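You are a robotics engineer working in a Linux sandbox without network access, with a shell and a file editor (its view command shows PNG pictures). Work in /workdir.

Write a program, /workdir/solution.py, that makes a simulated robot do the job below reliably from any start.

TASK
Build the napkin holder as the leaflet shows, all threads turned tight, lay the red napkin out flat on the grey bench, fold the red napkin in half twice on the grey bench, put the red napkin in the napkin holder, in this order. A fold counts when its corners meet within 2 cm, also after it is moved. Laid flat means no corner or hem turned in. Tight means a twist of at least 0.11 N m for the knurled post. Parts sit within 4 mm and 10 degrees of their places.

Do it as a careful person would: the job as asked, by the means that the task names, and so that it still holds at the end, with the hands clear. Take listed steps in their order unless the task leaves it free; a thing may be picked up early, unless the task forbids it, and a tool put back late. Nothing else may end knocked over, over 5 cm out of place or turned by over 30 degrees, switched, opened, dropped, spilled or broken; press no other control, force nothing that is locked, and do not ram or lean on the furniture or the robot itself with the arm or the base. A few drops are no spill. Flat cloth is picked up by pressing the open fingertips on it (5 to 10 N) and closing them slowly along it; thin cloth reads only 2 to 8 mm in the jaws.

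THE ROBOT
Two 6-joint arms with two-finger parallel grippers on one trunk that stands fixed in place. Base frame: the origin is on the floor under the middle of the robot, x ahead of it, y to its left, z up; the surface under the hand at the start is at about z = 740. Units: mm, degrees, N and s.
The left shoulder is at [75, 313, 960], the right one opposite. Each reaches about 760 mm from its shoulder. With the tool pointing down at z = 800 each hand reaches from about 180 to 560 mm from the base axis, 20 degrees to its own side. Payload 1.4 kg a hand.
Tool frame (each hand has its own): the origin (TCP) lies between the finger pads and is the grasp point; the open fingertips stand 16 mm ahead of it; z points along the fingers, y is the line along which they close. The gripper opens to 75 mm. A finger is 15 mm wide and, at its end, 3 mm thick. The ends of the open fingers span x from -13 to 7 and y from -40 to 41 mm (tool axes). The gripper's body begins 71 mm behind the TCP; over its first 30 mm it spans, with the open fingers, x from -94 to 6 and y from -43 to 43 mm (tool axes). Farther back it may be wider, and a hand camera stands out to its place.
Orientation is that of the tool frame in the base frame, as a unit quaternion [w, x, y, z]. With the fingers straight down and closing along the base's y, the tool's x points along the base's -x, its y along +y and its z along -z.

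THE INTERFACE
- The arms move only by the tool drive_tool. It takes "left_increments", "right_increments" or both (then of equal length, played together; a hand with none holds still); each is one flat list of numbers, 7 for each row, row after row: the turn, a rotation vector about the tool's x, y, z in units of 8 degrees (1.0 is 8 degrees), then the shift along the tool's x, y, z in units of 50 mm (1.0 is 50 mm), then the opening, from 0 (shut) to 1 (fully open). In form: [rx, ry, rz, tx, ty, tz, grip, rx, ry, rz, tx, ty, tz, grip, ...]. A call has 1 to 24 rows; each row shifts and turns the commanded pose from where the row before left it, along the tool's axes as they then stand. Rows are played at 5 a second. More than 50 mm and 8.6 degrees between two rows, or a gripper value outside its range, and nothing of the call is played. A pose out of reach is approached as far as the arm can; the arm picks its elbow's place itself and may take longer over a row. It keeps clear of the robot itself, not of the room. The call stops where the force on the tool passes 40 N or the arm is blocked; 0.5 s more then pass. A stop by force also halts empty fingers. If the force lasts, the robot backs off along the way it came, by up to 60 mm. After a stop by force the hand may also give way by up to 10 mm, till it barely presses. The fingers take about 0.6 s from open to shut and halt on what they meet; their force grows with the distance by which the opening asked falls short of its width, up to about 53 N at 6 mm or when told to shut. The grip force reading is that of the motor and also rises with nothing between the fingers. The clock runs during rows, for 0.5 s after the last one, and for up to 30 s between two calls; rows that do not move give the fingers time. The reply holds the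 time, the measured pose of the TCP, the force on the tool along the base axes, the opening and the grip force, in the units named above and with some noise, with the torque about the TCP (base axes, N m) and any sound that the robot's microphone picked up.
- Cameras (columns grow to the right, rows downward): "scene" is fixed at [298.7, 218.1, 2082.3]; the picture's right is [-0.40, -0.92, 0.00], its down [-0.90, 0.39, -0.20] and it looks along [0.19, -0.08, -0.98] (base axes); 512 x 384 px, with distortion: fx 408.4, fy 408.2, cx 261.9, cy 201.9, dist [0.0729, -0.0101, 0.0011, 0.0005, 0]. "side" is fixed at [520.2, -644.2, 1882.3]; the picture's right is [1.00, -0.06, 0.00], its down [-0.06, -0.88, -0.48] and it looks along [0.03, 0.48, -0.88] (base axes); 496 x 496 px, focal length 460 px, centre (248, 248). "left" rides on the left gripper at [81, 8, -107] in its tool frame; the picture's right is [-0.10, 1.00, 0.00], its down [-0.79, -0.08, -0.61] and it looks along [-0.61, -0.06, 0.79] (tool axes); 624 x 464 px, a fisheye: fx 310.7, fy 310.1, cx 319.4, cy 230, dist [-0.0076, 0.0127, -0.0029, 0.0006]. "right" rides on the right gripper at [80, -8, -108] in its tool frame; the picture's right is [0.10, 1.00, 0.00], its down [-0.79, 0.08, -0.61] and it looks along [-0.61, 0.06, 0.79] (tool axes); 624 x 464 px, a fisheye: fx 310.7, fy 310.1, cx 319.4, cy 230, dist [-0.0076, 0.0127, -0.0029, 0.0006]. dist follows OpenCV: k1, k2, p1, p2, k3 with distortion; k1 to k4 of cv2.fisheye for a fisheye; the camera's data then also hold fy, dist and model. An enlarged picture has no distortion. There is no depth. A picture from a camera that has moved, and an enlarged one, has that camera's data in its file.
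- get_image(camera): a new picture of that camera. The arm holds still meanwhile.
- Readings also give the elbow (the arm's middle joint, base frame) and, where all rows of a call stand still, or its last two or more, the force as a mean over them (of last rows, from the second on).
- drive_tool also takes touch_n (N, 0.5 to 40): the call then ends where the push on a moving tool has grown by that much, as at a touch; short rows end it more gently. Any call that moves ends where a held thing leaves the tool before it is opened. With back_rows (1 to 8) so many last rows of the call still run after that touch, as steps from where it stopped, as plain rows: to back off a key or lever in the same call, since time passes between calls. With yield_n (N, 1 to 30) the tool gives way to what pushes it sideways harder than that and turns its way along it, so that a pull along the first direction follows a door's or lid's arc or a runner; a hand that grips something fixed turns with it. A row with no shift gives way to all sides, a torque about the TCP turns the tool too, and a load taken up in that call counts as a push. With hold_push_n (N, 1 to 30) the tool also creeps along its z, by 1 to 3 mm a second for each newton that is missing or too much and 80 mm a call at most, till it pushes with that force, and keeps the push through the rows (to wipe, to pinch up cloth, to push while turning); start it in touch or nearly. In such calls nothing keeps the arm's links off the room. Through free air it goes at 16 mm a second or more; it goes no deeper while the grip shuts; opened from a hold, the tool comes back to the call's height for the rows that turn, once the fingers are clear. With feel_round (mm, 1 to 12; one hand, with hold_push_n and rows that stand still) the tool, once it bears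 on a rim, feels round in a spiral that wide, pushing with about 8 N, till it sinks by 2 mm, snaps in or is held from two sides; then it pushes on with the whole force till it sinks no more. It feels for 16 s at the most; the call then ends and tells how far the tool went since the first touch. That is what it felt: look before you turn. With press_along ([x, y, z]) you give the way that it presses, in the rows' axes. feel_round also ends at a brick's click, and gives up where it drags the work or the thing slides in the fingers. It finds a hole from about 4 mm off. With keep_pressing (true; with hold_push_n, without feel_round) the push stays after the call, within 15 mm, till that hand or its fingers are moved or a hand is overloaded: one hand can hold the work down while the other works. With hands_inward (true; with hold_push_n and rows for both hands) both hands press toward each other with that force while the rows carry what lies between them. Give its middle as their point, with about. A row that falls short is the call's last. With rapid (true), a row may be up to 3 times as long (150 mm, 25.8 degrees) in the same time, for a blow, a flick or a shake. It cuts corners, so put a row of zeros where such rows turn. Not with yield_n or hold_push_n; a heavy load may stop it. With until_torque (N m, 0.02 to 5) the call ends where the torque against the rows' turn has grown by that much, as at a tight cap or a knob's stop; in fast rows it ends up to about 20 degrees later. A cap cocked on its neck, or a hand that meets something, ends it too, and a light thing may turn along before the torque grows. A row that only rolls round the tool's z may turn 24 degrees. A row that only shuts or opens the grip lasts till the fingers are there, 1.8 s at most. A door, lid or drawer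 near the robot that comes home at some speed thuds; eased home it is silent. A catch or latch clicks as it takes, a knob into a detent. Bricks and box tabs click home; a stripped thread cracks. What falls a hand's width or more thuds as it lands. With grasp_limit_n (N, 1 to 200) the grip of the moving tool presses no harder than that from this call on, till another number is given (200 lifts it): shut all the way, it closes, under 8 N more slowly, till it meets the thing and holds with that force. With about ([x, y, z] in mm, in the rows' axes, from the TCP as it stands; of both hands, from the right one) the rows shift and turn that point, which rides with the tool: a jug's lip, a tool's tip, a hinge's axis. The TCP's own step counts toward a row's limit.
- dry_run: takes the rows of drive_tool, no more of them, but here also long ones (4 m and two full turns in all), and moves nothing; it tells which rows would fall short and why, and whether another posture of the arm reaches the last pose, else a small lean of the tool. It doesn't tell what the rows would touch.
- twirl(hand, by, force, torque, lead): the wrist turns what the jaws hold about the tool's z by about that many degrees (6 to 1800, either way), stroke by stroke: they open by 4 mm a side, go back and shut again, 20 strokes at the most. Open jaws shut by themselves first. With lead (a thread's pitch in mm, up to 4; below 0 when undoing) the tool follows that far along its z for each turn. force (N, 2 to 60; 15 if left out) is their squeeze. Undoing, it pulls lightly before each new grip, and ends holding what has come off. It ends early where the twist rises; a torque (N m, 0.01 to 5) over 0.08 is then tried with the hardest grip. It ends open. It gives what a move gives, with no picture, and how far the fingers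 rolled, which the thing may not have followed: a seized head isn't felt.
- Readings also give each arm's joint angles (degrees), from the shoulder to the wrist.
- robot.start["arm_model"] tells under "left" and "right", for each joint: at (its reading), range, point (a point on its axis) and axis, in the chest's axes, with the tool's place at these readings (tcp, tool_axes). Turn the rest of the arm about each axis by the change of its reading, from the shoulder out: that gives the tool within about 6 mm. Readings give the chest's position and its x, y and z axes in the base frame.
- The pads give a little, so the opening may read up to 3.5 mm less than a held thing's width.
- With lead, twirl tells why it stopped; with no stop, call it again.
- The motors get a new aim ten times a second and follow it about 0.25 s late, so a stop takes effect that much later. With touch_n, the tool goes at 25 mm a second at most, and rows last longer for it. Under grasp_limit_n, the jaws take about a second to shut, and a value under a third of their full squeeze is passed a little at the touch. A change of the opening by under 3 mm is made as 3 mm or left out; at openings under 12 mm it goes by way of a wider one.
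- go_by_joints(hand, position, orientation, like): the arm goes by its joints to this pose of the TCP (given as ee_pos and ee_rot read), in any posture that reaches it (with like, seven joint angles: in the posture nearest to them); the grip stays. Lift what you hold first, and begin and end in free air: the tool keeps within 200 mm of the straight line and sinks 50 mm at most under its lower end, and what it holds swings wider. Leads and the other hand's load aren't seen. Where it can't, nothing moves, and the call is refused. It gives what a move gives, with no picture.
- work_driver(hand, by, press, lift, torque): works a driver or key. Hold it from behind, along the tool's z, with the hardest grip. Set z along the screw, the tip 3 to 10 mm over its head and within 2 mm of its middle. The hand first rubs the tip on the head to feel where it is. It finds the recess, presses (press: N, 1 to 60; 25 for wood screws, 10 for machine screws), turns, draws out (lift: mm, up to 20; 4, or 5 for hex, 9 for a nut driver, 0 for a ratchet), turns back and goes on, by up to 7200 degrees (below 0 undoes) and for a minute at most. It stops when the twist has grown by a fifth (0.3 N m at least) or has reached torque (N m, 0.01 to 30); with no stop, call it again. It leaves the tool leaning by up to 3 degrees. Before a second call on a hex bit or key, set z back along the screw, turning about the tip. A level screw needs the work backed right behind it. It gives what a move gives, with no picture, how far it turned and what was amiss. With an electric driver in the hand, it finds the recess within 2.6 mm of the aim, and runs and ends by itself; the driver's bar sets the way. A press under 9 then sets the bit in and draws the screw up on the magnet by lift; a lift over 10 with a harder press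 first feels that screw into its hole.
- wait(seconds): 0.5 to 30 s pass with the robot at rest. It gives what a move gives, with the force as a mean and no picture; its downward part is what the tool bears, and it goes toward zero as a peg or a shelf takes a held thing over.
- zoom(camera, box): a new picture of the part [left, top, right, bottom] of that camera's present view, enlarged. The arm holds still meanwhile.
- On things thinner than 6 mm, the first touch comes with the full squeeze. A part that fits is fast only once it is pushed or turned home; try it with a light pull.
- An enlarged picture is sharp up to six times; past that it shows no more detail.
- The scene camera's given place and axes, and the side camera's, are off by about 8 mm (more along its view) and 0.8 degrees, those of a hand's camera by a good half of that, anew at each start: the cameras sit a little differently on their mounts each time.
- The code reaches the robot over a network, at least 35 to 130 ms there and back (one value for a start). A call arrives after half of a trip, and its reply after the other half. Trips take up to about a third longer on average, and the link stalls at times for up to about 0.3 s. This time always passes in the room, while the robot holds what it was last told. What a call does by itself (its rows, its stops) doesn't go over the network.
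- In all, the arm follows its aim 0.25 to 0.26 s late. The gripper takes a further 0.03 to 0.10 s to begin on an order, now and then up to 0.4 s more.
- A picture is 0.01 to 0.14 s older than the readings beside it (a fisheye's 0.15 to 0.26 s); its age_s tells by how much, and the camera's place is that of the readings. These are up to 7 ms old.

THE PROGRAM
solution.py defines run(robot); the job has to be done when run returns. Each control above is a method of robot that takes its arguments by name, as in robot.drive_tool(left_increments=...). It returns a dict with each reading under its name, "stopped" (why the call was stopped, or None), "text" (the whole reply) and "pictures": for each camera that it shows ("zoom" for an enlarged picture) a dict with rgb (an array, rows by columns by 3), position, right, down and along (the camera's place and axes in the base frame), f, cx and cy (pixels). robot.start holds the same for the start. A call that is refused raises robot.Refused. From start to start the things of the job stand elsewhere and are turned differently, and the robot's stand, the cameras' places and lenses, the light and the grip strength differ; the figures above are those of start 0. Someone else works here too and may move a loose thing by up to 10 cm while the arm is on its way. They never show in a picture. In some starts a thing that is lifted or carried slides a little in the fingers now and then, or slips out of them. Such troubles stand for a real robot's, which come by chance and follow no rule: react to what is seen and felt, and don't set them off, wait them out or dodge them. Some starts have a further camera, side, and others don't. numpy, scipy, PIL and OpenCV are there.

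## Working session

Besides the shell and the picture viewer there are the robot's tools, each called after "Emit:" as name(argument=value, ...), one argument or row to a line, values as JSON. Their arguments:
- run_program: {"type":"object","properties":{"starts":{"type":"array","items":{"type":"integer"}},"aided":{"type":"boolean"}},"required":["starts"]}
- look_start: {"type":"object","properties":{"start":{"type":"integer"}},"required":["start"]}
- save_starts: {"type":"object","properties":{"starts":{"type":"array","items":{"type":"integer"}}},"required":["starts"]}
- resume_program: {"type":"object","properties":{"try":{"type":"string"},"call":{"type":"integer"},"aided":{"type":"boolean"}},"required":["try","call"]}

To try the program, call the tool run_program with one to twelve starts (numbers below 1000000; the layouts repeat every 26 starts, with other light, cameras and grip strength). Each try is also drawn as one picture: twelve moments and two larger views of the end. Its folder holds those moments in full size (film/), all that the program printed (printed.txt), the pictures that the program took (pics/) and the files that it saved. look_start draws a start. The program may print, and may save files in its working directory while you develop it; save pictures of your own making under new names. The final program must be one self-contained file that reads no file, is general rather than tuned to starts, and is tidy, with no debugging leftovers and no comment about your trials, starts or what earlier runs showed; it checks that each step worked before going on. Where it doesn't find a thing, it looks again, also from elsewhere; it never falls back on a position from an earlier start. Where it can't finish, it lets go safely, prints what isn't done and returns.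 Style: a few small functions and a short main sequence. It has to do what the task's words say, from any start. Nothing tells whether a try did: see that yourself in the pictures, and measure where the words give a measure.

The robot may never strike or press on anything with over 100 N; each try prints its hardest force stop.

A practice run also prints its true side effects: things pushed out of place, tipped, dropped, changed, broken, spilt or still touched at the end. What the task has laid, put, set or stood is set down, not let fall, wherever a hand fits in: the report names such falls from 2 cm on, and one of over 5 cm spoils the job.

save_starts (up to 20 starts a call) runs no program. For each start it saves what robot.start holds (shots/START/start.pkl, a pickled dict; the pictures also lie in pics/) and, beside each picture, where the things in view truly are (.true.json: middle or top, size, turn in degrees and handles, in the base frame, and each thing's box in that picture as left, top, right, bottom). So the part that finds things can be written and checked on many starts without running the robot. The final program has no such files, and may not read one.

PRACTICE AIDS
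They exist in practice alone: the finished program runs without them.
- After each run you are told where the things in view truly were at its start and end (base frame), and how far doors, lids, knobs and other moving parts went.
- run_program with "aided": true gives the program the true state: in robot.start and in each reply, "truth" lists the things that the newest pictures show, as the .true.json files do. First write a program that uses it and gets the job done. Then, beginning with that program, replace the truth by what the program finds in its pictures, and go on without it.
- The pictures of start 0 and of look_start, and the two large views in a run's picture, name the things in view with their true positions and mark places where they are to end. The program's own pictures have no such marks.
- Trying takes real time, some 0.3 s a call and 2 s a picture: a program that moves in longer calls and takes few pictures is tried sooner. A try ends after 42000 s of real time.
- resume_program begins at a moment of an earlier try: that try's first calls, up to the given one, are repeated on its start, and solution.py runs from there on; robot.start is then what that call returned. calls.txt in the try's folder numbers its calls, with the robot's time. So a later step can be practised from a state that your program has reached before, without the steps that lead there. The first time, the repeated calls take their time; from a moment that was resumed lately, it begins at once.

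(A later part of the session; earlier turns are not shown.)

```bash
cd /workdir && cat src/c_plan.py | sed -n 1,110p && grep -n "FINGER" src/a_*.py src/d_survey.py | head -20 && cat dev/foldplan.py
```

```text
# ---------------------------------------------------------------- the room, and ways through it

TRUNK = [Block(shift(0, 0, 822), (148, 420, 22), 21), Block(shift(0, 0, 1000), (0, 0, 600), 45)]
TRUNK += [Block(shift(60, y, 900), (0, 0, 80), 68) for y in (-300, 300)]


class Room:
    """What is known of the bench and the things on it."""

    def __init__(self, robot):
        self.rig = Rig(robot)
        self.bench = self.holder = self.board = None
        self.parts, self.heap, self.clutter = [], [], []
        self.mishaps, self.chance = 0, np.random.default_rng(0)

    def whims(self, shape):
        """Random additions to the scores of plans, so that after mishaps other plans get their turn."""
        return self.chance.normal(0, min(self.mishaps, 4), shape)

    def fixtures(self):
        """The bench, and walls that may stand beside and behind it."""
        x, y = BENCH_SIZE / 2
        return [Block(self.bench @ shift(z=-200), (x, y, 200)), Block(self.bench @ shift(y=y + 215), (2000, 200, 2000)),
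                Block(self.bench @ shift(x=x + 200), (200, 2000, 2000))]

    def obstacles(self, without=()):
        blocks = self.fixtures() + self.heap + self.clutter
        if self.holder is not None:
            blocks += [Block(self.holder, (HOLDER_HALF, HOLDER_HALF, HOLDER_TOP)), Block(self.board, (*BOARD_HALF, BOARD_TOP))]
            blocks += [capsule(*carry(self.board, [(x, y, 5), (x, y, 24)]), 8) for x in (-35, 35) for y in (-22, 140)]
            blocks += [capsule(*carry(self.holder, [(x, y, 5), (x, y, SOCKET_TOP - 6)]), 7)
                       for x in (-SOCKET_X, SOCKET_X) for y in (-SOCKET_Y, SOCKET_Y)]
            blocks += [Block(self.holder @ shift(y=SLOT_Y), (39, 6, SLOT_TOP)), Block(self.board @ shift(y=-128), (24, 7, 22))]
            blocks += [Block(self.holder @ shift(x, STUD_Y), (0, 0, STUD_TOP - 3), 3) for x in (-STUD_X, STUD_X)]
            blocks += [Block(self.board @ shift(x, -75), (0, 0, 16), 3) for x in (-41, 41)]
        for part in self.parts:
            if part not in without and part.pose is not None:
                blocks += part.blocks()
        return blocks

    def clearance(self, hand, tools, width=None, without=(), other=None, load=True):
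        """For each tool pose, the least distance from the hand and its load to anything else."""
        tools = np.asarray(tools).reshape(-1, 4, 4)
        balls = hand_balls(hand.opening if width is None else width)
        if hand.part is not None and load:
            balls = np.r_[balls, place_balls(hand.grasp, hand.part.balls)]
        points, least = place_balls(tools, balls)[..., :3], trunk_gap(hand, tools, balls)
        for block in self.obstacles([*without, hand.part]):
            near = norm(tools[:, :3, 3] - block.centre) < block.reach + 340
            if near.any():
                least[near] = np.minimum(least[near], (block.distance(points[near]) - balls[:, 3]).min(1))
        partner = self.rig.other(hand)
        if other is not False:
            theirs = arm_balls(partner, partner.aim if other is None else other) + [0, 0, 0, 20]
            theirs = theirs[theirs[:, 3] > 29]
            least = np.minimum(least, (norm(points[:, balls[:, 3] > 9, None] - theirs[:, :3])
                                       - balls[balls[:, 3] > 9, 3:] - theirs[:, 3]).min((1, 2)))
        return least


def place_balls(poses, balls):
    """Balls carried by one or many poses."""
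    centres = balls[:, :3] @ np.swapaxes(poses[..., :3, :3], -1, -2) + poses[..., None, :3, 3]
    return np.concatenate([centres, np.broadcast_to(balls[:, 3:], (*centres.shape[:-1], 1))], -1)


def trunk_gap(hand, tools, balls):
    """The room left to the robot's own trunk, which it keeps clear of by its motors' readings."""
    points = place_balls(hand.motors(tools), balls)[..., :3]
    return np.min([block.distance(points) - balls[:, 3] for block in TRUNK], (0, -1))


def ball_gap(a, b):
    """The least distance from one or many sets of balls to another."""
    return (norm(a[..., None, :3] - b[:, :3]) - a[..., None, 3] - b[:, 3]).min((-1, -2))


def arm_balls(hand, tool, width=None):
    upper, fore, wrist, _ = arm_frames(hand.side, hand.joints(tool))
    links = np.r_[np.linspace(at(upper), at(fore), 5), np.linspace(at(fore), at(wrist), 5)]
    return np.r_[place_balls(tool, hand_balls(hand.opening if width is None else width)), np.c_[links, np.full(10, 64.0)]]


def route(room, hand, goal, margin):
    """A free way through the air to the goal, as poses."""
    start = hand.aim
    ends = room.clearance(hand, [start, goal])
    best, best_gap = None, -np.inf
    aside, chance = hand.side * 110 * Y + 40 * Z, room.chance
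    ways = [(0, 0, 0), (50 * Z, 50 * Z, 0), (0, 90 * Z, 0), (90 * Z, 0, 0), (110 * Z, 110 * Z, 0), (0, aside, 0), (aside, 0, 0), (aside, aside, 0),
            (-80 * start[:3, 2], 0, 0), (0, -80 * goal[:3, 2], 0), (-80 * start[:3, 2], -80 * goal[:3, 2], 0), (60 * Z, 60 * Z, 1), (0, 0, 1)]
    ways += [(chance.normal(aside / 3, 60) * (i % 3 != 0), chance.normal(aside / 3, 60) * (i % 3 != 1), i % 2) for i in range(90)]
    for leave, arrive, by_home in ways:
        stops = [moved(start, leave), *[rest_pose(hand)] * by_home, moved(goal, arrive)]
        if np.any(hand.slack(stops) < np.minimum(0.5, hand.slack([start, *[start] * by_home, goal]) - 0.1)):
            continue
        path = hand.line(stops[0]) if np.any(leave) else []
        for a, b in zip(stops, stops[1:]):
            path += hand.arc(b, a)
        path += hand.line(goal, start=stops[-1]) if np.any(arrive) else []
        dense = [blend(a, b, share) for a, b in zip([start] + path, path) for share in (0.5, 1.0)]
        gone = np.array([[apart(p, end)[0] for end in (start, goal)] for p in dense])
        wanted = np.minimum(margin, (ends - 2 + 0.15 * gone).min(1))
        gap = (room.clearance(hand, dense) - wanted).min()
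        if gap > best_gap:
            best, best_gap = path, gap
        if gap >= 0:
            break
src/a_zshapes.py:5:FINGERTIPS = np.array([0.0, 0.0, 16.0])
src/a_zshapes.py:6:FINGER_TIP = np.array([[6.0, 0.3, 16], [-5.7, 0.3, 16], [6.0, 2.8, 16], [-5.7, 2.8, 16], [6.55, 0.3, 12.1], [6.55, 3.2, 12.1],
src/a_zshapes.py:8:FINGER_ROOT = np.r_[FINGER_TIP[-3:], [[6.7, 5.1, -53], [6.7, 24.8, -53], [-52.4, 5.1, -44.1]]]
src/a_zshapes.py:13:    fingers = [Solid((part + [0, width / 2, 0]) * [1, s, 1], look) for s in (1, -1) for part in (FINGER_TIP, FINGER_ROOT)]
from built import *
import lib,sys,time
lib.print=lambda *a,**k:None
class Fake:
    def __init__(s,T,size): s.T,s.size=T,np.array(size,float)
    def rectangle(s): return s.T,s.size
def mp(cloth,middle,inward,inset): return Pinch(middle+inset*inward, square_to(inward)*np.sign(square_to(inward)[0]))
lib.middle_pinch=mp
def L(d): return ' '.join(f"{h.name[0]}{[round(float(np.degrees(np.arccos(-p[2,2])))) for p in d.tools(h,*g,d.span)[0][[0,6,-1]]]}" for h,g in d.grips.items())
def widened(i):
    room=built(i); room.heap=[]
    if lane(room,room.holder)<LANE:
        for p in room.parts: p.fast=False
        parts=room.parts; ob=room.obstacles; room.obstacles=lambda without=(): ob(parts)
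        g,by=plan_drag(room); room.obstacles=ob
        for p in room.parts: p.fast=True
        place_holder(room,dragged(room.holder,at(room.holder@g),by))
    return room
if __name__=='__main__':
  for i in [int(a) for a in sys.argv[1:]] or sorted(set(BUILT)-{3}):
    room=widened(i); t=time.time(); T=free_place(room,(NAPKIN,NAPKIN),heading(room.bench[:,0]),(410,20)); out=f'{i}: flat {at(T)[:2].round()}'
    try:
        d=plan_fold(room,Fake(T,(368,369)),False); S=d.end@shift(163-92); out+=f' | f1 {d.cost:.0f} {at(S)[:2].round()}'
        s=plan_turn(room,Fake(S,(184,368))); S=s.stops[-1]; out+=f' | turn {s.cost:.0f} {heading(S[:,0]):.0f} {at(S)[:2].round()} m{min(bench_room(room,carry(p,box((-92,92),(-184,184),(0,))),99).min() for p in s.stops):.0f} {L(s)}'
        d=plan_fold(room,Fake(S,(184,368)),True); out+=f' | f2 {d.cost:.0f} {at(d.end)[:2].round()} {L(d)}'
    except Mishap as e: out+=f' {e}'
    print(out, f'{time.time()-t:.0f}s')
```

```bash
cd /workdir && cat dev/grid.py dev/pick.py; ls runs/071_start3; cat runs/071_start3/log.txt | head -40
```

```text
# grid.py "runs" names... : one row per try
from vc import *
def T(r,n,size=380):
    tile=np.zeros((290,size,3),np.uint8)
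    if not os.path.exists(f'/workdir/runs/{r}/{n.rstrip("@")}.png'): return tile
    if n.endswith('@'): c=cl(r,n[:-1]); im=drawcloth(c,c.tc,1,28)
    else: im=np.array(Image.open(f'/workdir/runs/{r}/{n}.png').convert('RGB'))
    if 'side' in n: im=im[90:330,110:414]
    k=min(size/im.shape[1],290/im.shape[0],1.3); im=cv2.resize(im,None,fx=k,fy=k,interpolation=cv2.INTER_AREA)[:290,:size]; tile[:im.shape[0],:im.shape[1]]=im
    cv2.putText(tile,f'{r} {n}',(2,285),0,.5,(255,255,0),1); return tile
save('/workdir/a.png',np.vstack([np.hstack([T(r,n) for n in sys.argv[2:]]) for r in sys.argv[1].split()]))
# pick.py RUN cols size start/name[:label] ...  -> a.png (name@ = plan view)
import sys,os
from vc import *
run,cols,size=sys.argv[1],int(sys.argv[2]),int(sys.argv[3])
tiles=[]
for it in sys.argv[4:]:
    it,_,lab=it.partition(':'); s,n=it.split('/'); r=f'{run}_start{s}'; tile=np.zeros((size,size,3),np.uint8)
    if os.path.exists(f'/workdir/runs/{r}/{n.rstrip("@")}.png'):
        if n.endswith('@'):
            c=cl(r,n[:-1]); im=drawcloth(c,c.tc,1,28); n+=' %.2f'%c.open
        else: im=np.array(Image.open(f'/workdir/runs/{r}/{n}.png').convert('RGB'))
        k=size/max(*im.shape[:2],430*('@' in n)); im=cv2.resize(im,None,fx=k,fy=k,interpolation=cv2.INTER_AREA)[:size,:size]; tile[:im.shape[0],:im.shape[1]]=im
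        cv2.putText(tile,f'{s} {n} {lab}',(2,size-5),0,.45,(255,255,0),1)
    tiles.append(tile)
while len(tiles)%cols: tiles.append(np.zeros((size,size,3),np.uint8))
save('/workdir/a.png',np.vstack([np.hstack(tiles[i:i+cols]) for i in range(0,len(tiles),cols)]))
calls.pkl
calls.txt
ck_108.pkl
ck_148.pkl
f2.pk
f2.png
f2_down_side.pk
f2_down_side.png
f2_hang_side.pk
f2_hang_side.png
f2_pinch_left.pk
f2_pinch_left.png
f2_pre_left.pk
f2_pre_left.png
f2_up_left.pk
f2_up_left.png
film
film.png
log.txt
pics
printed.txt
solution.py
t.pk
t.png
[checkpoint t: call 108]
t open 0.51 share 0.50: sim 184 real 1 call 108
   plan 21 [('left', [481.0, 75.0], 35, [0, 29, 30]), ('right', [357.0, -11.0], -145, [40, 45, 48])] [317.   0. 742.]
variant 60 7 35
   seen left [-2  3] 0.9901977 0.87005615234375
   seen right [4 4] 0.9031257 0.955810546875
  first [14. 13. -6. -6.]
  draw [ 36.  39. -31. -33.] [6.8, 2.4] [array([-5.4, 36.9]), array([ 2. , 27.2])]
   lift None [3.1, 2.4]
   hang [[240, 82, 41], [273, 79, 48], [274, 85, 49], [222, 81, 61]]
   pull None
   down None [3.1, 2.4]
   down [[157, 91, -1], [158, 83, 1], [159, 87, 1], [122, 96, -1]]
[checkpoint f2: call 148]
f2 open 0.24 share 0.25: sim 251 real 265 call 148
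f2 39 [193. 199.] [[158, 88, -1], [159, 81, 1], [159, 85, 2], [123, 96, -1]]
```

```bash
cd /workdir && sed -n 1,32p src/a_zshapes.py && grep -n "LIMITS\|def joint_slack" -A3 src/a_geometry.py | head -30; ./py dev/grid.py "071_start3" t@ f2_pre_left f2_pinch_left f2_up_left
```

```text
# ---------------------------------------------------------------- shapes

FINGERTIPS = np.array([0.0, 0.0, 16.0])
FINGER_TIP = np.array([[6.0, 0.3, 16], [-5.7, 0.3, 16], [6.0, 2.8, 16], [-5.7, 2.8, 16], [6.55, 0.3, 12.1], [6.55, 3.2, 12.1],
                       [6.56, 0.3, -11.3], [6.56, 7.4, -11.3], [-26.8, 0.3, -11.3]])
FINGER_ROOT = np.r_[FINGER_TIP[-3:], [[6.7, 5.1, -53], [6.7, 24.8, -53], [-52.4, 5.1, -44.1]]]


def gripper(width, look=None):
    """The hand as its own camera sees it."""
    fingers = [Solid((part + [0, width / 2, 0]) * [1, s, 1], look) for s in (1, -1) for part in (FINGER_TIP, FINGER_ROOT)]
    return fingers + [Solid(box((-60, 10), (-width / 2 - 32, width / 2 + 32), (-100, -52)))]


BENCH_SIZE = np.array([790.0, 1190.0])
HOLDER_HALF, HOLDER_TOP = 142.0, 12.0
BOARD_HALF, BOARD_TOP = np.array([75.0, 150.0]), 9.0
SOCKET_X, SOCKET_Y, SOCKET_TOP = 131.0, 81.0, 25.0
STUD_X, STUD_Y, STUD_TOP = 60.0, 131.0, 22.0
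SLOT_Y, SLOT_TOP = -130.5, 25.0

HOLDER = ([Solid(box((-HOLDER_HALF, HOLDER_HALF), (-HOLDER_HALF, HOLDER_HALF), (4, HOLDER_TOP)), "wood", hides=False),
           Solid(box((-40, 40), (SLOT_Y - 6.5, SLOT_Y + 6.5), (HOLDER_TOP, SLOT_TOP)), "dark")]
          + [Solid(rod((x, y, HOLDER_TOP), (x, y, SOCKET_TOP), 8, 8))
             for x in (-SOCKET_X, SOCKET_X) for y in (-SOCKET_Y, SOCKET_Y)])
STUDS = [Solid(np.r_[rod((x, STUD_Y, HOLDER_TOP), (x, STUD_Y, STUD_TOP - 1), 3), rod((x, STUD_Y, STUD_TOP - 1), (x, STUD_Y, STUD_TOP), 2)], "metal")
         for x in (-STUD_X, STUD_X)]
RIMS = [Solid(rod((x, y, SOCKET_TOP - 0.3), (x, y, SOCKET_TOP), 6.8), "metal") for x in (-SOCKET_X, SOCKET_X) for y in (-SOCKET_Y, SOCKET_Y)]
BOARD = [Solid(box((-BOARD_HALF[0], BOARD_HALF[0]), (-BOARD_HALF[1], BOARD_HALF[1]), (0, BOARD_TOP)), "wood", hides=False)]
BOARD += [Solid(rod((x, y, BOARD_TOP), (x, y, 31), 9, 8)) for x in (-35, 35) for y in (-22, 140)]
167:def joint_slack(q):
168-    """Degrees left to the nearest joint stop, with 3 mm of spare reach counted as one; negative where out of reach."""
169-    room = np.minimum(q - JOINT_LOW, JOINT_HIGH - q)
170-    bend = np.radians(q[..., 2] - FOREARM_CRANK)
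```

View /workdir/a.png

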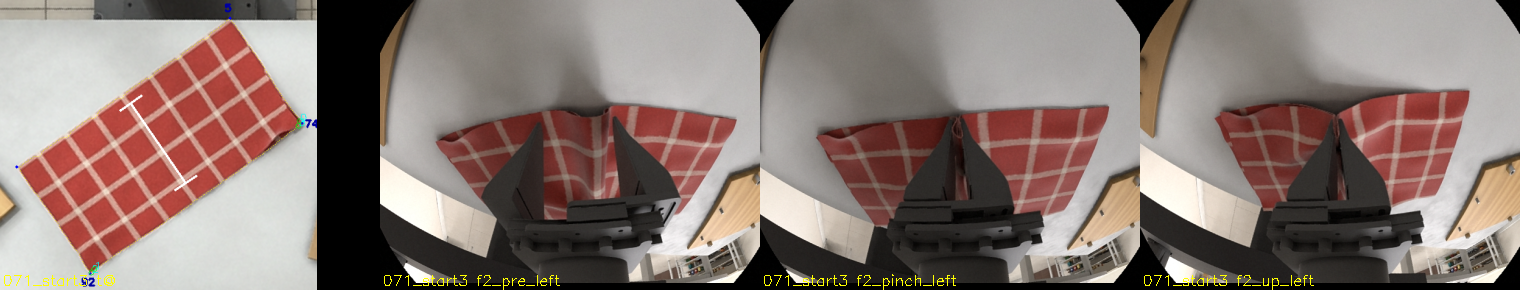

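```bash
cd /workdir && for r in 065 066 067 068 069 070 071 072 073; do echo "== $r"; grep -h "variant\|draw\|lift\|^f2 [0-9]" runs/${r}_start3/log.txt | cut -c1-170 | head -14; done; grep -h "pinched\|after" runs/064_start3/log.txt
```

```text
== 065
T 42 12 5 [14, 16] [2.0, 2.7] draw [ 11.  16.  -9. -20.] left [ -0.   3.   1. -10.] [0 3 1 2] 
T 42 22 5 [26, 27] [4.4, 2.0] draw [  8.  12. -10. -11.] left [8. 5. 3. 0.] [0 3 1 2] 
T 42 6 5 [6, 11] [3.4, 3.1] draw [  7.   5.  -3. -15.] left [ 8.  2.  8. -2.] [0 3 1 2] 
T 42 12 10 [13, 18] [2.0, 2.7] draw [  5.   3.  -3. -12.] left [14. 12.  5. -3.] [0 3 1 2] stop
T 42 12 3 [15, 21] [2.0, 4.1] draw [ 11.  10. -11. -16.] left [-4. -6. -1. -7.] [0 3 1 2] 
T 60 12 5 [14, 20] [10.5, 2.4] draw [ 17.  18. -26. -17.] left [ -5.  -4. -10.  -1.] [0 3 1 2] 
T 60 22 5 [24, 30] [10.5, 8.8] draw [ 23.  22. -19.  -9.] left [11.  9.  3. 13.] [0 3 1 2] stop
T 42 30 5 [1, 2] [12.6, 12.6] draw [ 2.  2. -9. -7.] left [-0. -1. -5. -4.] [0 3 1 2] stop
T 42 12 5 [16, 21] [10.2, 10.2] draw [ 11.  10. -13. -12.] left [3. 2. 3. 5.] [0 3 1 2] 
T 42 22 10 [26, 32] [6.8, 9.9] draw [ 16.  18. -16. -16.] left [ 3.  5. -0.  1.] [0 3 1 2] 
T 42 6 3 [9, 15] [8.8, 3.4] draw [ 17.  17. -14. -15.] left [7. 7. 2. 1.] [0 3 1 2] 
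T 30 22 5 [26, 33] [10.2, 6.1] draw [  7.   8. -10. -10.] left [3. 4. 2. 2.] [0 3 1 2] 
== 066
variant 42 22 None
  draw [  8.  16.  -8. -17.] [2.0, 2.4] [array([ 1.1, 16.3]), array([ 3.7, 12.9])]
   lift None [2.0, 1.7]
f2 279 [229. 280.] [[201, 15, -1], [211, -170, 1], [172, 106, -1], [171, 103, -1]]
== 067
variant 42 12 0
  draw [  1.  12.  -6. -20.] [2.0, 2.4] [array([-0.1, 15.9]), array([ 5. , 12.6])]
   lift None [2.0, 1.7]
f2 207 [250. 268.] [[154, -14, -2], [244, -95, 2], [176, 100, 0], [173, 99, -1]]
== 068
variant 42 12 25
  draw [ 19.  18. -17. -17.] [2.0, 1.7] [array([ 0.2, 17.7]), array([ 3.3, 13.9])]
   lift None [2.0, 1.7]
f2 146 [235. 246.] [[226, 32, -1], [239, -30, -1], [173, 100, -1], [175, 78, -1]]
== 069
variant 56 22 None
  draw [ 23.  36. -17. -37.] [2.4, 2.7] [array([ 0.4, 34.1]), array([ 7.2, 18.4])]
   lift None [2.0, 2.7]
f2 34 [198. 199.] [[179, 101, -1], [176, 101, 2], [155, 125, -1], [153, 115, -1]]
== 070
variant 56 20 35
  draw [ 26.  34. -10. -15.] [10.2, 2.0] [array([-6.7, 25.3]), array([ 8.4, 19.3])]
   lift None [10.2, 2.0]
f2 225 [232. 280.] [[193, -43, -1], [223, -110, 8], [173, 59, -1], [145, 101, -1]]
== 071
variant 60 7 35
  draw [ 36.  39. -31. -33.] [6.8, 2.4] [array([-5.4, 36.9]), array([ 2. , 27.2])]
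   lift None [3.1, 2.4]
f2 39 [193. 199.] [[158, 88, -1], [159, 81, 1], [159, 85, 2], [123, 96, -1]]
== 072
variant 66 12 25
  draw [ 36.  47. -34. -35.] [9.9, 2.7] [array([-6.5, 40.1]), array([ 6.1, 25.7])]
   lift None [9.9, 2.7]
f2 172 [207. 232.] [[211, -46, -1], [180, -64, 7], [161, 90, -1], [127, 99, -1]]
== 073
variant 56 12 25
  draw [ 27.  33. -10. -13.] [10.9, 2.0] [array([-7.4, 23.5]), array([ 7. , 20.4])]
   lift None [10.5, 2.0]
f2 178 [243. 257.] [[165, -15, -1], [237, -62, 0], [182, 72, -1], [160, 98, -1]]
   pinched 1.5 [('left', 2.4), ('right', 2.4)]
   after left 1.5 15.7
   after right 0.1 17.8
   pinched 1.5 [('left', 1.7), ('right', 2.7)]
   after left -0.4 13.8
   after right 2.8 14.6
   pinched 1.5 [('left', 0.0)]
   pinched 3.0 [('left', 0.0)]
   pinched 0.0 [('left', 0.0)]
```

```bash
cd /workdir && grep -h "pinched\|after\|before\|seen" runs/064_start3/log.txt; sed -n 110,180p src/c_plan.py; grep -n "JOINT_LOW" src/a_geometry.py | head -2
```

```text
   seen left [-2  3] 0.9821546 0.7696220930232558
   seen right [-1 -1] 0.9827886 0.7683502906976745
   before left [-1.2  1.7]
   before right [ 0.  -0.4]
   pinched 1.5 [('left', 2.4), ('right', 2.4)]
   after left 1.5 15.7
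   after right 0.1 17.8
   seen left [-1  3] 0.9879582 0.81982421875
   seen right [4 5] 0.8889938 0.95220947265625
   before left [-1.2 -0.2]
   before right [ 0.8 -5.2]
   pinched 1.5 [('left', 1.7), ('right', 2.7)]
   after left -0.4 13.8
   after right 2.8 14.6
   seen left [-2 -2] 0.97003347 0.8392333984375
   pinched 1.5 [('left', 0.0)]
   seen left [1 2] 0.96828175 0.8380126953125
   pinched 3.0 [('left', 0.0)]
   seen left [-1  3] 0.9702134 0.83856201171875
   pinched 0.0 [('left', 0.0)]
            break
    if best_gap < 4 - margin:
        raise Mishap(f"no free way for the {hand.name} hand to {at(goal).round()}")
    return best


def travel(room, hand, goal, opening=None):
    """Move a hand through the air; where it is held up, it tries a wider way."""
    if np.any(np.array(apart(hand.aim, hand.pose)) > (30, 10)):
        hand.command = hand.read.copy()
    for margin in (12, 30, 50):
        path = route(room, hand, goal, margin)
        hand.follow(path + path[-1:], opening)
        if np.all(np.array(apart(hand.pose, goal)) < np.array((9, 2.2)) * (1 if margin == 12 else 1.6)):
            return
        hand.command = hand.read.copy()
    raise Mishap(f"the {hand.name} hand is blocked")


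def rest_pose(hand):
    return shift(290, 340 * hand.side, 960) @ DOWN


def park_pose(room, hand):
    """A pose far to the hand's own side, clear of the walls."""
    for y, yaw in ((470, 30), (470, 0), (445, 0), (420, 0), (395, 0), (370, 0)):
        tool = shift(200, y * hand.side, 980) @ turn(Z, yaw * hand.side) @ DOWN
        balls = place_balls(tool, hand_balls(JAW_SPAN))
        if min((wall.distance(balls[:, :3]) - balls[:, 3]).min() for wall in room.fixtures()) > 20:
            break
    return tool


def park(room, *hands):
    """Move hands out of the scene camera's way."""
    for hand in hands:
        if apart(hand.aim, park_pose(room, hand))[0] > 15:
            travel(room, hand, park_pose(room, hand))


def attitudes(tilts=(0, 15, 30, 45), step=15):
    """Tool orientations that lean from straight down by the given angles."""
    leans = [np.eye(4)] * (0 in tilts) + [turn(turn(Z, a)[:3, 0], t) for t in tilts if t for a in range(0, 360, 30)]
    return np.array([lean @ turn(Z, yaw) @ DOWN for lean in leans for yaw in range(0, 360, step)])


ATTITUDES = attitudes((0, 15, 30, 45, 60, 75))


def lookouts(room, hand, point, distances, lowest=850.0, gaze=(-0.3, 0, 1)):
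    """Free, reachable tool poses whose camera has the point in the open part of its picture."""
    tools = np.concatenate([ATTITUDES] * len(distances))
    sight = np.repeat(distances, len(ATTITUDES))[:, None] * unit(gaze) + at(hand.mount)
    tools[:, :3, 3] = point - np.einsum("nij,nj->ni", tools[:, :3, :3], sight)
    tools = tools[(hand.slack(tools) > 5) & (tools[:, 2, 3] > lowest)]
    return tools[room.clearance(hand, tools, JAW_SPAN if hand.part is None else None) > 25] if len(tools) else tools


def gaze_of(hand, tools, point):
    return unit(point - (tools @ hand.mount)[..., :3, 3])


def look_at(room, hand, point, distance, along=-Z, lowest=850.0):
    """Move a hand's camera so that it sees the point along about the given direction."""
    for stretch in (1.0, 1.3, 1.7, 2.3):
        tools = lookouts(room, hand, point, [distance * stretch], lowest)
        if len(tools):
            effort = np.abs(hand.joints(tools) - hand.joints(hand.aim)).sum(1)
            travel(room, hand, tools[np.argmax(gaze_of(hand, tools, point) @ unit(along) - effort / 1500)])
            return hand.picture()
    raise Mishap(f"the {hand.name} hand cannot look at {point.round()}")
116:JOINT_LOW = np.array([-148.0, -88, 2, -88, 2, -118])
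169:    room = np.minimum(q - JOINT_LOW, JOINT_HIGH - q)
```

```bash
cd /workdir && ./py - <<'EOF'
from sub import sub
s=open('/workdir/src/h_handling.py').read()
a=s.index('def pinch_up(')
new='''def pinch_up(room, cloth, targets):
    """Pinch a pleat with each hand at its (tool pose, pinch); returns by how much the hands' own cameras corrected these."""
    for hand, (tool, pinch) in targets.items():
        travel(room, hand, moved(tool, 45 * Z), pinch.opening)
    shifts = take_pleats(room.rig, cloth, {hand: target for hand, target in targets.items() if not target[1].late})
    if len(shifts) == 1 < len(targets):
        sweep(room.rig, {hand: [moved(hand.aim, 32 * Z)] for hand in shifts}, 15)
        shifts.update(take_pleats(room.rig, cloth, {hand: target for hand, target in targets.items() if target[1].late}))
    if len(shifts) < len(targets):
        let_go(room.rig, dict.fromkeys(targets, PINCH_OPENING), 60)
        raise Mishap("a pinch did not take")
    return shifts


def take_pleats(rig, cloth, targets):
    """Pinch, and pinch anew where the jaws are empty, or off the middle that they are to hold; returns the corrections of all hands, or of none."""
    shifts, drawn = {hand: np.zeros(3) for hand in targets}, {hand: 10.0 * pinch.late for hand, (_, pinch) in targets.items()}
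    for tilt, leeway in ((1.5, 3), (3.0, 3.5), (0.0, 5), (1.5, np.inf)):
        tools = {hand: moved(tool @ pose(FINGERTIPS) @ turn(X, tilt * np.sign(tool[:2, 1] @ pinch.closing) * (not pinch.even)) @ pose(-FINGERTIPS), 4 * Z)
                 for hand, (tool, pinch) in targets.items()}
        sweep(rig, {hand: [moved(tool, shifts[hand])] for hand, tool in tools.items()}, 20)
        rig.settle({hand: moved(tool, shifts[hand]) for hand, tool in tools.items()}, 2.0, 1)
        for hand, (tool, pinch) in targets.items():
            if pinch.exact and not drawn[hand]:
                shifts[hand] = seen_shift(hand, cloth, pinch.place, shifts[hand])
            elif pinch.even:
                miss, drawn[hand] = off_middle(hand, cloth, pinch, drawn[hand])
                print("   before", hand.name, round(miss, 1), round(drawn[hand], 1))
                shifts[hand] = shifts[hand] + np.r_[pinch.closing, 0] * ((carry(hand.pose, FINGERTIPS) - carry(tool, FINGERTIPS) - shifts[hand])[:2] @ pinch.closing - miss)
        if any(hand.slack(moved(tool, shifts[hand])) < 0 for hand, tool in tools.items()):
            break
        rig.settle({hand: moved(tool, shifts[hand]) for hand, tool in tools.items()}, 1.3, 3)
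        press_and_close(rig, {hand: pinch.opening for hand, (_, pinch) in targets.items()})
        print("   pinched", tilt, [(hand.name, hand.width) for hand in tools])
        for hand, (_, pinch) in list(targets.items()):
            miss = 0.0
            if pinch.even and hand.width > PLEAT:
                miss, drawn[hand] = off_middle(hand, cloth, pinch, drawn[hand] + 0.4 * pinch.opening)
                print("   after", hand.name, round(miss, 1), round(drawn[hand], 1))
            if hand.width > PLEAT and max(abs(miss), pinch.even * (hand.width - 1.5)) < leeway:
                del targets[hand]
        if not targets:
            return shifts
        let_go(rig, {hand: pinch.opening for hand, (_, pinch) in targets.items()}, 6)
    return {}


def press_and_close(rig, openings):
    """Press the open fingertips on the cloth and close them slowly, with a jiggle that keeps the joints from sticking."""
    rests = {hand: moved(hand.aim, -6 * Z) for hand in openings}
    pressed = {hand: [hand.pushing(rest, -share * PINCH_PRESS * Z, FINGERTIPS) for share in (0, 0.3, 0.6, 1, 1)] for hand, rest in rests.items()}
    rig.drive({hand: [(tool, openings[hand]) for tool in tools] for hand, tools in pressed.items()})
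    if rig.drive({hand: [(tools[-1] @ shift(0.6 * (i % 2)), width) for i, width in enumerate([*np.arange(openings[hand] - 5, 11, -5), 0, 0])]
                  for hand, tools in pressed.items()}):
        rig.drive({hand: [(tools[-1], hand.width)] * 2 + [(tools[-1], 0)] * 3 for hand, tools in pressed.items()})
    sweep(rig, {hand: [rest] for hand, rest in rests.items()}, 15)


def let_go(rig, openings, height):
    rig.drive({hand: [(backed(hand.aim, by), width) for by, width in ((6, hand.opening), (6, opening), (6, opening), (height, opening))]
               for hand, opening in openings.items()})
'''
open('/workdir/src/h_handling.py','w').write(s[:a]+new)
sub('h_handling.py','''# `skew` is that of the cloth there, to the ridge. An exact pinch is aimed by the hand's camera, and an even one has to draw in both sides alike.
Pinch = collections.namedtuple("Pinch", "place closing cost skew exact even", defaults=(0.0, 0.0, True, False))''','''# `skew` is that of the cloth there, to the ridge. An exact pinch is aimed by the hand's camera, and an even one has to draw in both sides alike.
# A late one waits till the other hand has raised a ridge, since a lower layer that lies flat is not drawn in with the upper.
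Pinch = collections.namedtuple("Pinch", "place closing cost skew exact even opening late", defaults=(0.0, 0.0, True, False, PINCH_OPENING, False))''')
sub('h_handling.py','''    def __init__(self, room, start, end, span):
        spots = carry(start, [(0, span / 2, 0), (0, -span / 2, 0)])[:, :2]''','''    def __init__(self, room, start, end, spot):
        spots = carry(start, np.outer((1, -1), (*spot, 0)))[:, :2]''')
sub('h_handling.py','''        self.stops = np.array([blend(start, end, share) for share in np.linspace(0, 1, 17)])''','''        self.stops = np.array([blend(self.start, end @ inv(start) @ self.start, share) for share in np.linspace(0, 1, 19)])''')
sub('g_cloth.py','''    view, tip, steps = hand.picture(), carry(hand.pose, FINGERTIPS)[:2], np.arange(42, 42 + 2 * STRIPES)''','''    view, tip = hand.picture(), carry(hand.pose, FINGERTIPS)[:2]
    first = 40 + hand.width / 4
    steps = first + np.arange(STRIPES * (1 + (first + drawn < 78)))''')
sub('i_napkin.py','''def middle_pinch(cloth, middle, inward, inset):''','''def middle_pinch(cloth, middle, inward, inset, opening=PINCH_OPENING, late=False):''')
sub('i_napkin.py','''along, even=True)''','''along, exact=not late, even=True, opening=opening, late=late)''')
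sub('i_napkin.py','''    insets = (28, 14) if second else (SIDE_INSET, SIDE_INSET)
    return fold_drape(room, [middle_pinch(cloth, at(frame)[:2] + s * size[across] / 2 * way, -s * way, inset) for s, inset in zip((1, -1), insets)])''','''    kinds = ((28, 70, True), (14, 52)) if second else [(SIDE_INSET,)] * 2
    return fold_drape(room, [middle_pinch(cloth, at(frame)[:2] + s * size[across] / 2 * way, -s * way, *kind) for s, kind in zip((1, -1), kinds)])''')
sub('i_napkin.py','''def plan_fold(room, cloth, second):
    frame, size = cloth.rectangle()
    across = 0 if second else np.abs(frame[1, :2]).argmax()
    way = frame[:2, across]
    way = way * np.sign(way[0]) if second else way
''','''def plan_fold(room, cloth, opened=None):
    """The first fold, or the second if `opened` is the direction in which the open edge lies."""
    (frame, size), second = cloth.rectangle(), opened is not None
    across = 0 if second else np.abs(frame[1, :2]).argmax()
    way = frame[:2, across] * (np.sign(frame[:2, across] @ opened) if second else 1)
''')
sub('i_napkin.py','''    for by in (45, -45, 60, -60, 75, -75):
        end = free_place(room, (NAPKIN / 2, NAPKIN), heading(room.bench[:, 0]) + by, (390, 40 - 80 * np.sign(by)), 45)''','''    for by in (60, -60, 75, -75, 90, -90):
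        end = free_place(room, (NAPKIN / 2, NAPKIN), heading(room.bench[:, 0]) + by, (400, 20), 45)''')
sub('i_napkin.py','''        slide = Slide(room, start, end, 210).plan()''','''        slide = Slide(room, start, end, (np.sign(by) * 55, 100)).plan()
        slide.opened = end[:2, 0]''')
sub('tests/cloth_common.py','''    d = plan_fold(room, c, False); mark(c, d); d.play(c)
    c = look(room, 'f1'); story.append(f'f1 {pair_gaps(c.tc)[:2]} {c.rectangle()[1].round()}'); print('   laid', offs(d, c.tc))
    plan_turn(room, c).play(c)
    c = look(room, 't'); story.append(f't {pair_gaps(c.tc)[:2]}'); tag[0] = 'f2'
    d = plan_fold(room, c, True); mark(c, d); d.play(c)
''','''    d = plan_fold(room, c); mark(c, d); d.play(c)
    c = look(room, 'f1'); story.append(f'f1 {pair_gaps(c.tc)[:2]} {c.rectangle()[1].round()}'); print('   laid', offs(d, c.tc))
    return fold2(room, c, story)
def fold2(room, c, story):
    s = plan_turn(room, c); s.play(c)
    c = look(room, 't'); story.append(f't {pair_gaps(c.tc)[:2]}'); tag[0] = 'f2'
    d = plan_fold(room, c, s.opened); mark(c, d); d.width -= 4; d.play(c)
''')
s=open('/workdir/dev/foldplan.py').read()
s=s.replace("def mp(cloth,middle,inward,inset):","def mp(cloth,middle,inward,inset,*a):").replace("Fake(T,(368,369)),False)","Fake(T,(368,369)))").replace("S=s.stops[-1];","S=s.stops[-1]@inv(s.start)@S;").replace("Fake(S,(184,368)),True)","Fake(S,(184,368)),s.opened)").replace("for p in s.stops)","for p in s.stops@inv(s.stops[-1])@S)")
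open('/workdir/dev/foldplan.py','w').write(s)
EOF
cat > tests/stow2.py <<'EOF'
@guard
def run(robot):
    room, _ = restore(robot, '064_start3', 96); relink(room); story = []
    try:
        c = look(room, 'f1')
        c = fold2(room, c, story)
        for k in range(2): c = stow_test(room, c, story, k, False)
    finally: say(' | '.join(story))
EOF
python3 build.py tests/cloth_common.py tests/stow2.py && time ./py dev/foldplan.py
```

```text
0: flat [460.  80.] | f1 4 [388.  90.] | turn 1 -90 [410.  20.] m-0 l[10, 10, 10] r[0, 0, 0] | f2 16 [317.  10.] l[30, 37, 41] r[10, 27, 31] 4s
1: flat [420.  80.] | f1 3 [388.  90.] | turn 0 57 [410.  70.] m21 l[0, 0, 0] r[0, 0, 0] | f2 15 [327.  74.] l[20, 29, 36] r[20, 37, 36] 4s
2: flat [460. 100.] | f1 11 [358. 100.] | turn 1 60 [430.  50.] m-15 l[0, 0, 0] r[10, 10, 10] | f2 15 [327.  50.] l[10, 24, 31] r[30, 37, 41] 4s
4: flat [430.  20.] | f1 2 [388.  20.] | turn 0 -75 [400.  20.] m31 l[0, 0, 0] r[0, 0, 0] | f2 16 [317.   0.] l[10, 24, 31] r[30, 37, 41] 4s
5: flat [520.  80.] | f1 7 [418.  70.] | turn 5 -90 [470.  20.] m24 l[10, 10, 20] r[10, 10, 10] | f2 17 [347.   0.] l[30, 37, 41] r[10, 32, 31] 3s
6: flat [400. -20.] | f1 2 [388. -30.] | turn 0 -75 [400.  20.] m31 l[0, 0, 0] r[0, 0, 0] | f2 15 [317. -20.] l[30, 37, 41] r[10, 24, 31] 4s
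7: flat [400.  80.] | f1 3 [388.  90.] | turn 0 -75 [400.  60.] m18 l[0, 0, 0] r[0, 0, 0] | f2 18 [317.  90.] l[20, 29, 36] r[20, 34, 36] 4s
8: flat [420.  90.] | f1 3 [388. 100.] | turn 0 75 [400.  20.] m8 l[0, 0, 0] r[0, 0, 0] | f2 15 [327.  70.] l[20, 29, 36] r[20, 34, 36] 4s
9: flat [410.  10.] | f1 2 [388.  10.] | turn 0 -75 [400.  20.] m42 l[0, 0, 0] r[0, 0, 0] | f2 16 [317.   0.] l[10, 24, 31] r[30, 37, 41] 4s
10: flat [410.  20.] | f1 2 [388.  20.] | turn 0 -75 [400.  20.] m26 l[0, 0, 0] r[0, 0, 0] | f2 16 [317.   0.] l[30, 37, 41] r[10, 24, 31] 4s
11: flat [500. -30.] | f1 4 [398.   0.] | turn 2 -90 [450.  20.] m36 l[10, 10, 11] r[10, 10, 10] | f2 16 [327.   0.] l[10, 24, 31] r[30, 37, 41] 3s
12: flat [420.  80.] | f1 4 [388.  90.] | turn 1 75 [400.  20.] m4 l[0, 0, 0] r[10, 10, 10] | f2 16 [327.  70.] l[20, 29, 36] r[20, 39, 36] 3s
13: flat [470.  40.] | f1 2 [388.  30.] | turn 1 75 [440.  20.] m32 l[0, 0, 0] r[10, 10, 10] | f2 15 [317.   0.] l[30, 37, 41] r[10, 24, 31] 4s
14: flat [410. 120.] | f1 4 [388. 130.] | turn 1 75 [400.  20.] m21 l[0, 0, 0] r[10, 10, 10] | f2 17 [337. 120.] l[20, 29, 36] r[20, 44, 36] 4s
15: flat [440. -10.] | f1 2 [388. -20.] | turn 1 90 [400.  20.] m16 l[0, 0, 0] r[10, 10, 10] | f2 16 [317.   0.] l[30, 37, 41] r[10, 27, 31] 4s
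16: flat [500.  10.] | f1 4 [398.   0.] | turn 3 -90 [450.  20.] m21 l[20, 20, 21] r[0, 0, 0] | f2 16 [327.   0.] l[10, 29, 31] r[30, 37, 41] 3s
17: flat [430. 170.] | f1 5 [378. 180.] | turn 2 -75 [410.  70.] m6 l[0, 0, 0] r[20, 20, 20] | f2 19 [327. 140.] l[20, 29, 36] r[20, 44, 36] 3s
19: flat [400. 100.] | f1 6 [388. 120.] | turn 0 60 [390. 120.] m29 l[0, 0, 0] r[0, 0, 0] | f2 18 [317. 110.] l[20, 29, 36] r[20, 37, 36] 4s
20: flat [450.   0.] | f1 2 [388. -10.] | turn 0 -75 [420.  20.] m24 l[0, 0, 0] r[0, 0, 0] | f2 15 [317.   0.] l[10, 24, 31] r[30, 37, 41] 4s
21: flat [410.   0.] | f1 2 [388.   0.] | turn 0 -75 [400.  20.] m28 l[0, 0, 0] r[0, 0, 0] | f2 16 [317.   0.] l[30, 37, 41] r[10, 24, 31] 4s
22: flat [460.  60.] | f1 3 [388.  70.] | turn 1 -75 [430.  20.] m20 l[10, 10, 10] r[0, 0, 0] | f2 15 [317.   0.] l[10, 24, 31] r[30, 37, 41] 4s
23: flat [400.  50.] | f1 3 [388.  70.] | turn 1 75 [400.  30.] m7 l[0, 0, 0] r[10, 10, 10] | f2 15 [317.  70.] l[20, 29, 36] r[20, 34, 36] 4s
24: flat [460.  40.] | f1 4 [398.  80.] | turn 1 -90 [410.  20.] m42 l[10, 10, 10] r[0, 0, 0] | f2 16 [317.   0.] l[30, 37, 41] r[10, 27, 31] 4s
25: flat [520.  70.] | f1 5 [418.  60.] | turn 2 60 [490.  30.] m-4 l[0, 0, 0] r[20, 20, 20] | f2 18 [347.   0.] l[10, 32, 31] r[30, 37, 41] 3s
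real	1m30.605s
user	1m29.053s
sys	0m1.716s
```

Emit:
resume_program(
  try="064_start3",
  call=96,
  aided=true,
)

```text
start 3: the program ran to its end; ended at 361 s after 128 calls; force stops 0; side effects: none; picture: runs/074_start3/film.png
truly, at the start (base frame, mm): napkin holder middle [508.0, -368.0, 752.0], turned 42.0 degrees; name plate middle [340.0, 391.0, 769.0], turned -103.0 degrees; wire rail middle [527.0, 383.0, 778.0], turned -103.0 degrees; knurled post middle [647.0, 407.0, 751.0], turned 43.0 degrees; wire rail middle [510.0, 315.0, 778.0], turned -103.0 degrees; knurled post middle [386.0, 378.0, 760.0], turned -58.0 degrees; red napkin middle [506.0, -6.0, 759.0], its own corners [[539.0, 16.0, 741.0], [593.0, -76.0, 742.0], [491.0, -103.0, 741.0], [377.0, 105.0, 741.0]], 24% lying open; grey bench top [648.0, -20.0, 740.0], turned -90.0 degrees; napkin holder top [508.0, -368.0, 752.0], turned 42.0 degrees; rail board middle [465.0, 361.0, 755.0], turned -103.0 degrees
truly, at the end (base frame, mm): napkin holder middle [508.0, -368.0, 752.0], turned 42.0 degrees; name plate middle [340.0, 391.0, 769.0], turned -103.0 degrees; wire rail middle [527.0, 383.0, 778.0], turned -103.0 degrees; knurled post middle [647.0, 407.0, 751.0], turned 43.0 degrees; wire rail middle [510.0, 315.0, 778.0], turned -103.0 degrees; knurled post middle [386.0, 378.0, 760.0], turned -58.0 degrees; red napkin middle [395.0, -8.0, 754.0], its own corners [[428.0, 59.0, 741.0], [458.0, -139.0, 746.0], [453.0, -143.0, 741.0], [444.0, -36.0, 769.0]], 25% lying open; grey bench top [648.0, -20.0, 740.0], turned -90.0 degrees; napkin holder top [508.0, -368.0, 752.0], turned 42.0 degrees; rail board middle [465.0, 361.0, 755.0], turned -103.0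 degrees
t [6, 9] | f2 45 [196. 203.] | C 119 [212. 219.] | C 204 [159. 285.]
```

```bash
cd /workdir && cat runs/074_start3/log.txt | cut -c1-200; ./py dev/pick.py 074 4 380 3/t@ 3/f2_hang_side 3/f2_down_side 3/f2@ 3/s0_hang_side 3/s0_down_side 3/s0@ 3/s1@
```

```text
[checkpoint f1: call 98]
f1 open 0.5 share 0.50: sim 153 real 1 call 98
   turn 60 [440.  20. 742.] 0.591715976331361 15.756379754636036
   turn -60 [440.  20. 742.] 0.0 15.673334022240486
   turn 75 [440.  20. 742.] 2.366863905325444 15.118404406223895
   turn -75 [440.  20. 742.] 0.591715976331361 14.84000068890714
   turn 90 [420.  20. 742.] 3.4085305719921104 14.84000068890714
   turn -90 [420.  20. 742.] 1.183431952662722 14.84000068890714
[checkpoint t: call 109]
t open 0.51 share 0.50: sim 184 real 47 call 109
   plan 18 [('left', [400.0, 94.0], 116, [10, 26, 31]), ('right', [468.0, -41.0], -64, [30, 37, 42])] [317.   0. 742.]
   seen left [-2  0] 0.98006254 0.85186767578125
   pinched 1.5 [('left', 1.7)]
   after left 1.1 16.8
   before right 3.0 -2.5
   pinched 1.5 [('right', 2.7)]
   after right 4.7 30.5
   before right -12.7 26.9
   pinched 3.0 [('right', 2.7)]
   after right -15.7 62.3
   before right 3.6 82.9
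   pinched 0.0 [('right', 2.4)]
   after right -11.9 110.8
   before right -6.9 99.2
   [164 stopped] stopped in row 3 (right hand): the held thing left the tool; the commanded pose is now the measured one
   pinched 1.5 [('right', 3.1)]
   after right 12.7 134.3
   lift None [1.7, 2.7]
   hang [[277, -70, 34], [255, -89, 46], [247, -102, 43], [299, -75, 79]]
   pull None
   down None [1.7, 2.7]
   down [[195, -34, 1], [187, -51, 0], [189, -69, -1], [162, -66, 0]]
[checkpoint f2: call 180]
f2 open 0.26 share 0.26: sim 285 real 428 call 180
   laid [[197, -35, 1], [188, -52, 0], [190, -70, -1], [165, -67, 0]]
   stow [3, 5, 10, 999, 3, 11, 2, 4]
   plan 2 [('left', [333.0, 66.0], -126, [0, 37, 0])] [338.  52. 742.]
   seen left [2 6] 0.80703354 0.84326171875
   pinched 1.5 [('left', 2.0)]
   lift None [2.0]
   hang [[201, 84, 64], [228, 44, -1], [241, -35, 22], [266, 24, 77]]
   pull None
   down None [2.0]
   down [[162, 64, -1], [169, 54, -1], [199, -51, 0], [178, 7, 20]]
[checkpoint s0: call 202]
s0 open 0.25 share 0.25: sim 324 real 562 call 202
   laid [[163, 63, -1], [169, 54, -1], [201, -50, 1], [179, 6, 20]]
   stow [8, 6, 10, 999, 3, 12, 2, 5]
   plan 2 [('left', [373.0, 73.0], -158, [0, 37, 0])] [338.  52. 742.]
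   seen left [8 6] 0.8141674 0.80926513671875
   pinched 1.5 [('left', 3.1)]
   lift None [2.7]
   hang [[233, 87, 123], [275, -35, -1], [238, -40, 1], [279, 16, 125]]
   pull None
   down None [2.7]
   down [[55, 63, -1], [218, -54, 3], [217, -60, -1], [134, 10, 27]]
[checkpoint s1: call 224]
s1 open 0.25 share 0.24: sim 361 real 676 call 224
   laid [[57, 65, -1], [218, -54, 4], [217, -60, -1], [135, 9, 27]]
t [6, 9] | f2 45 [196. 203.] | C 119 [212. 219.] | C 204 [159. 285.]
```

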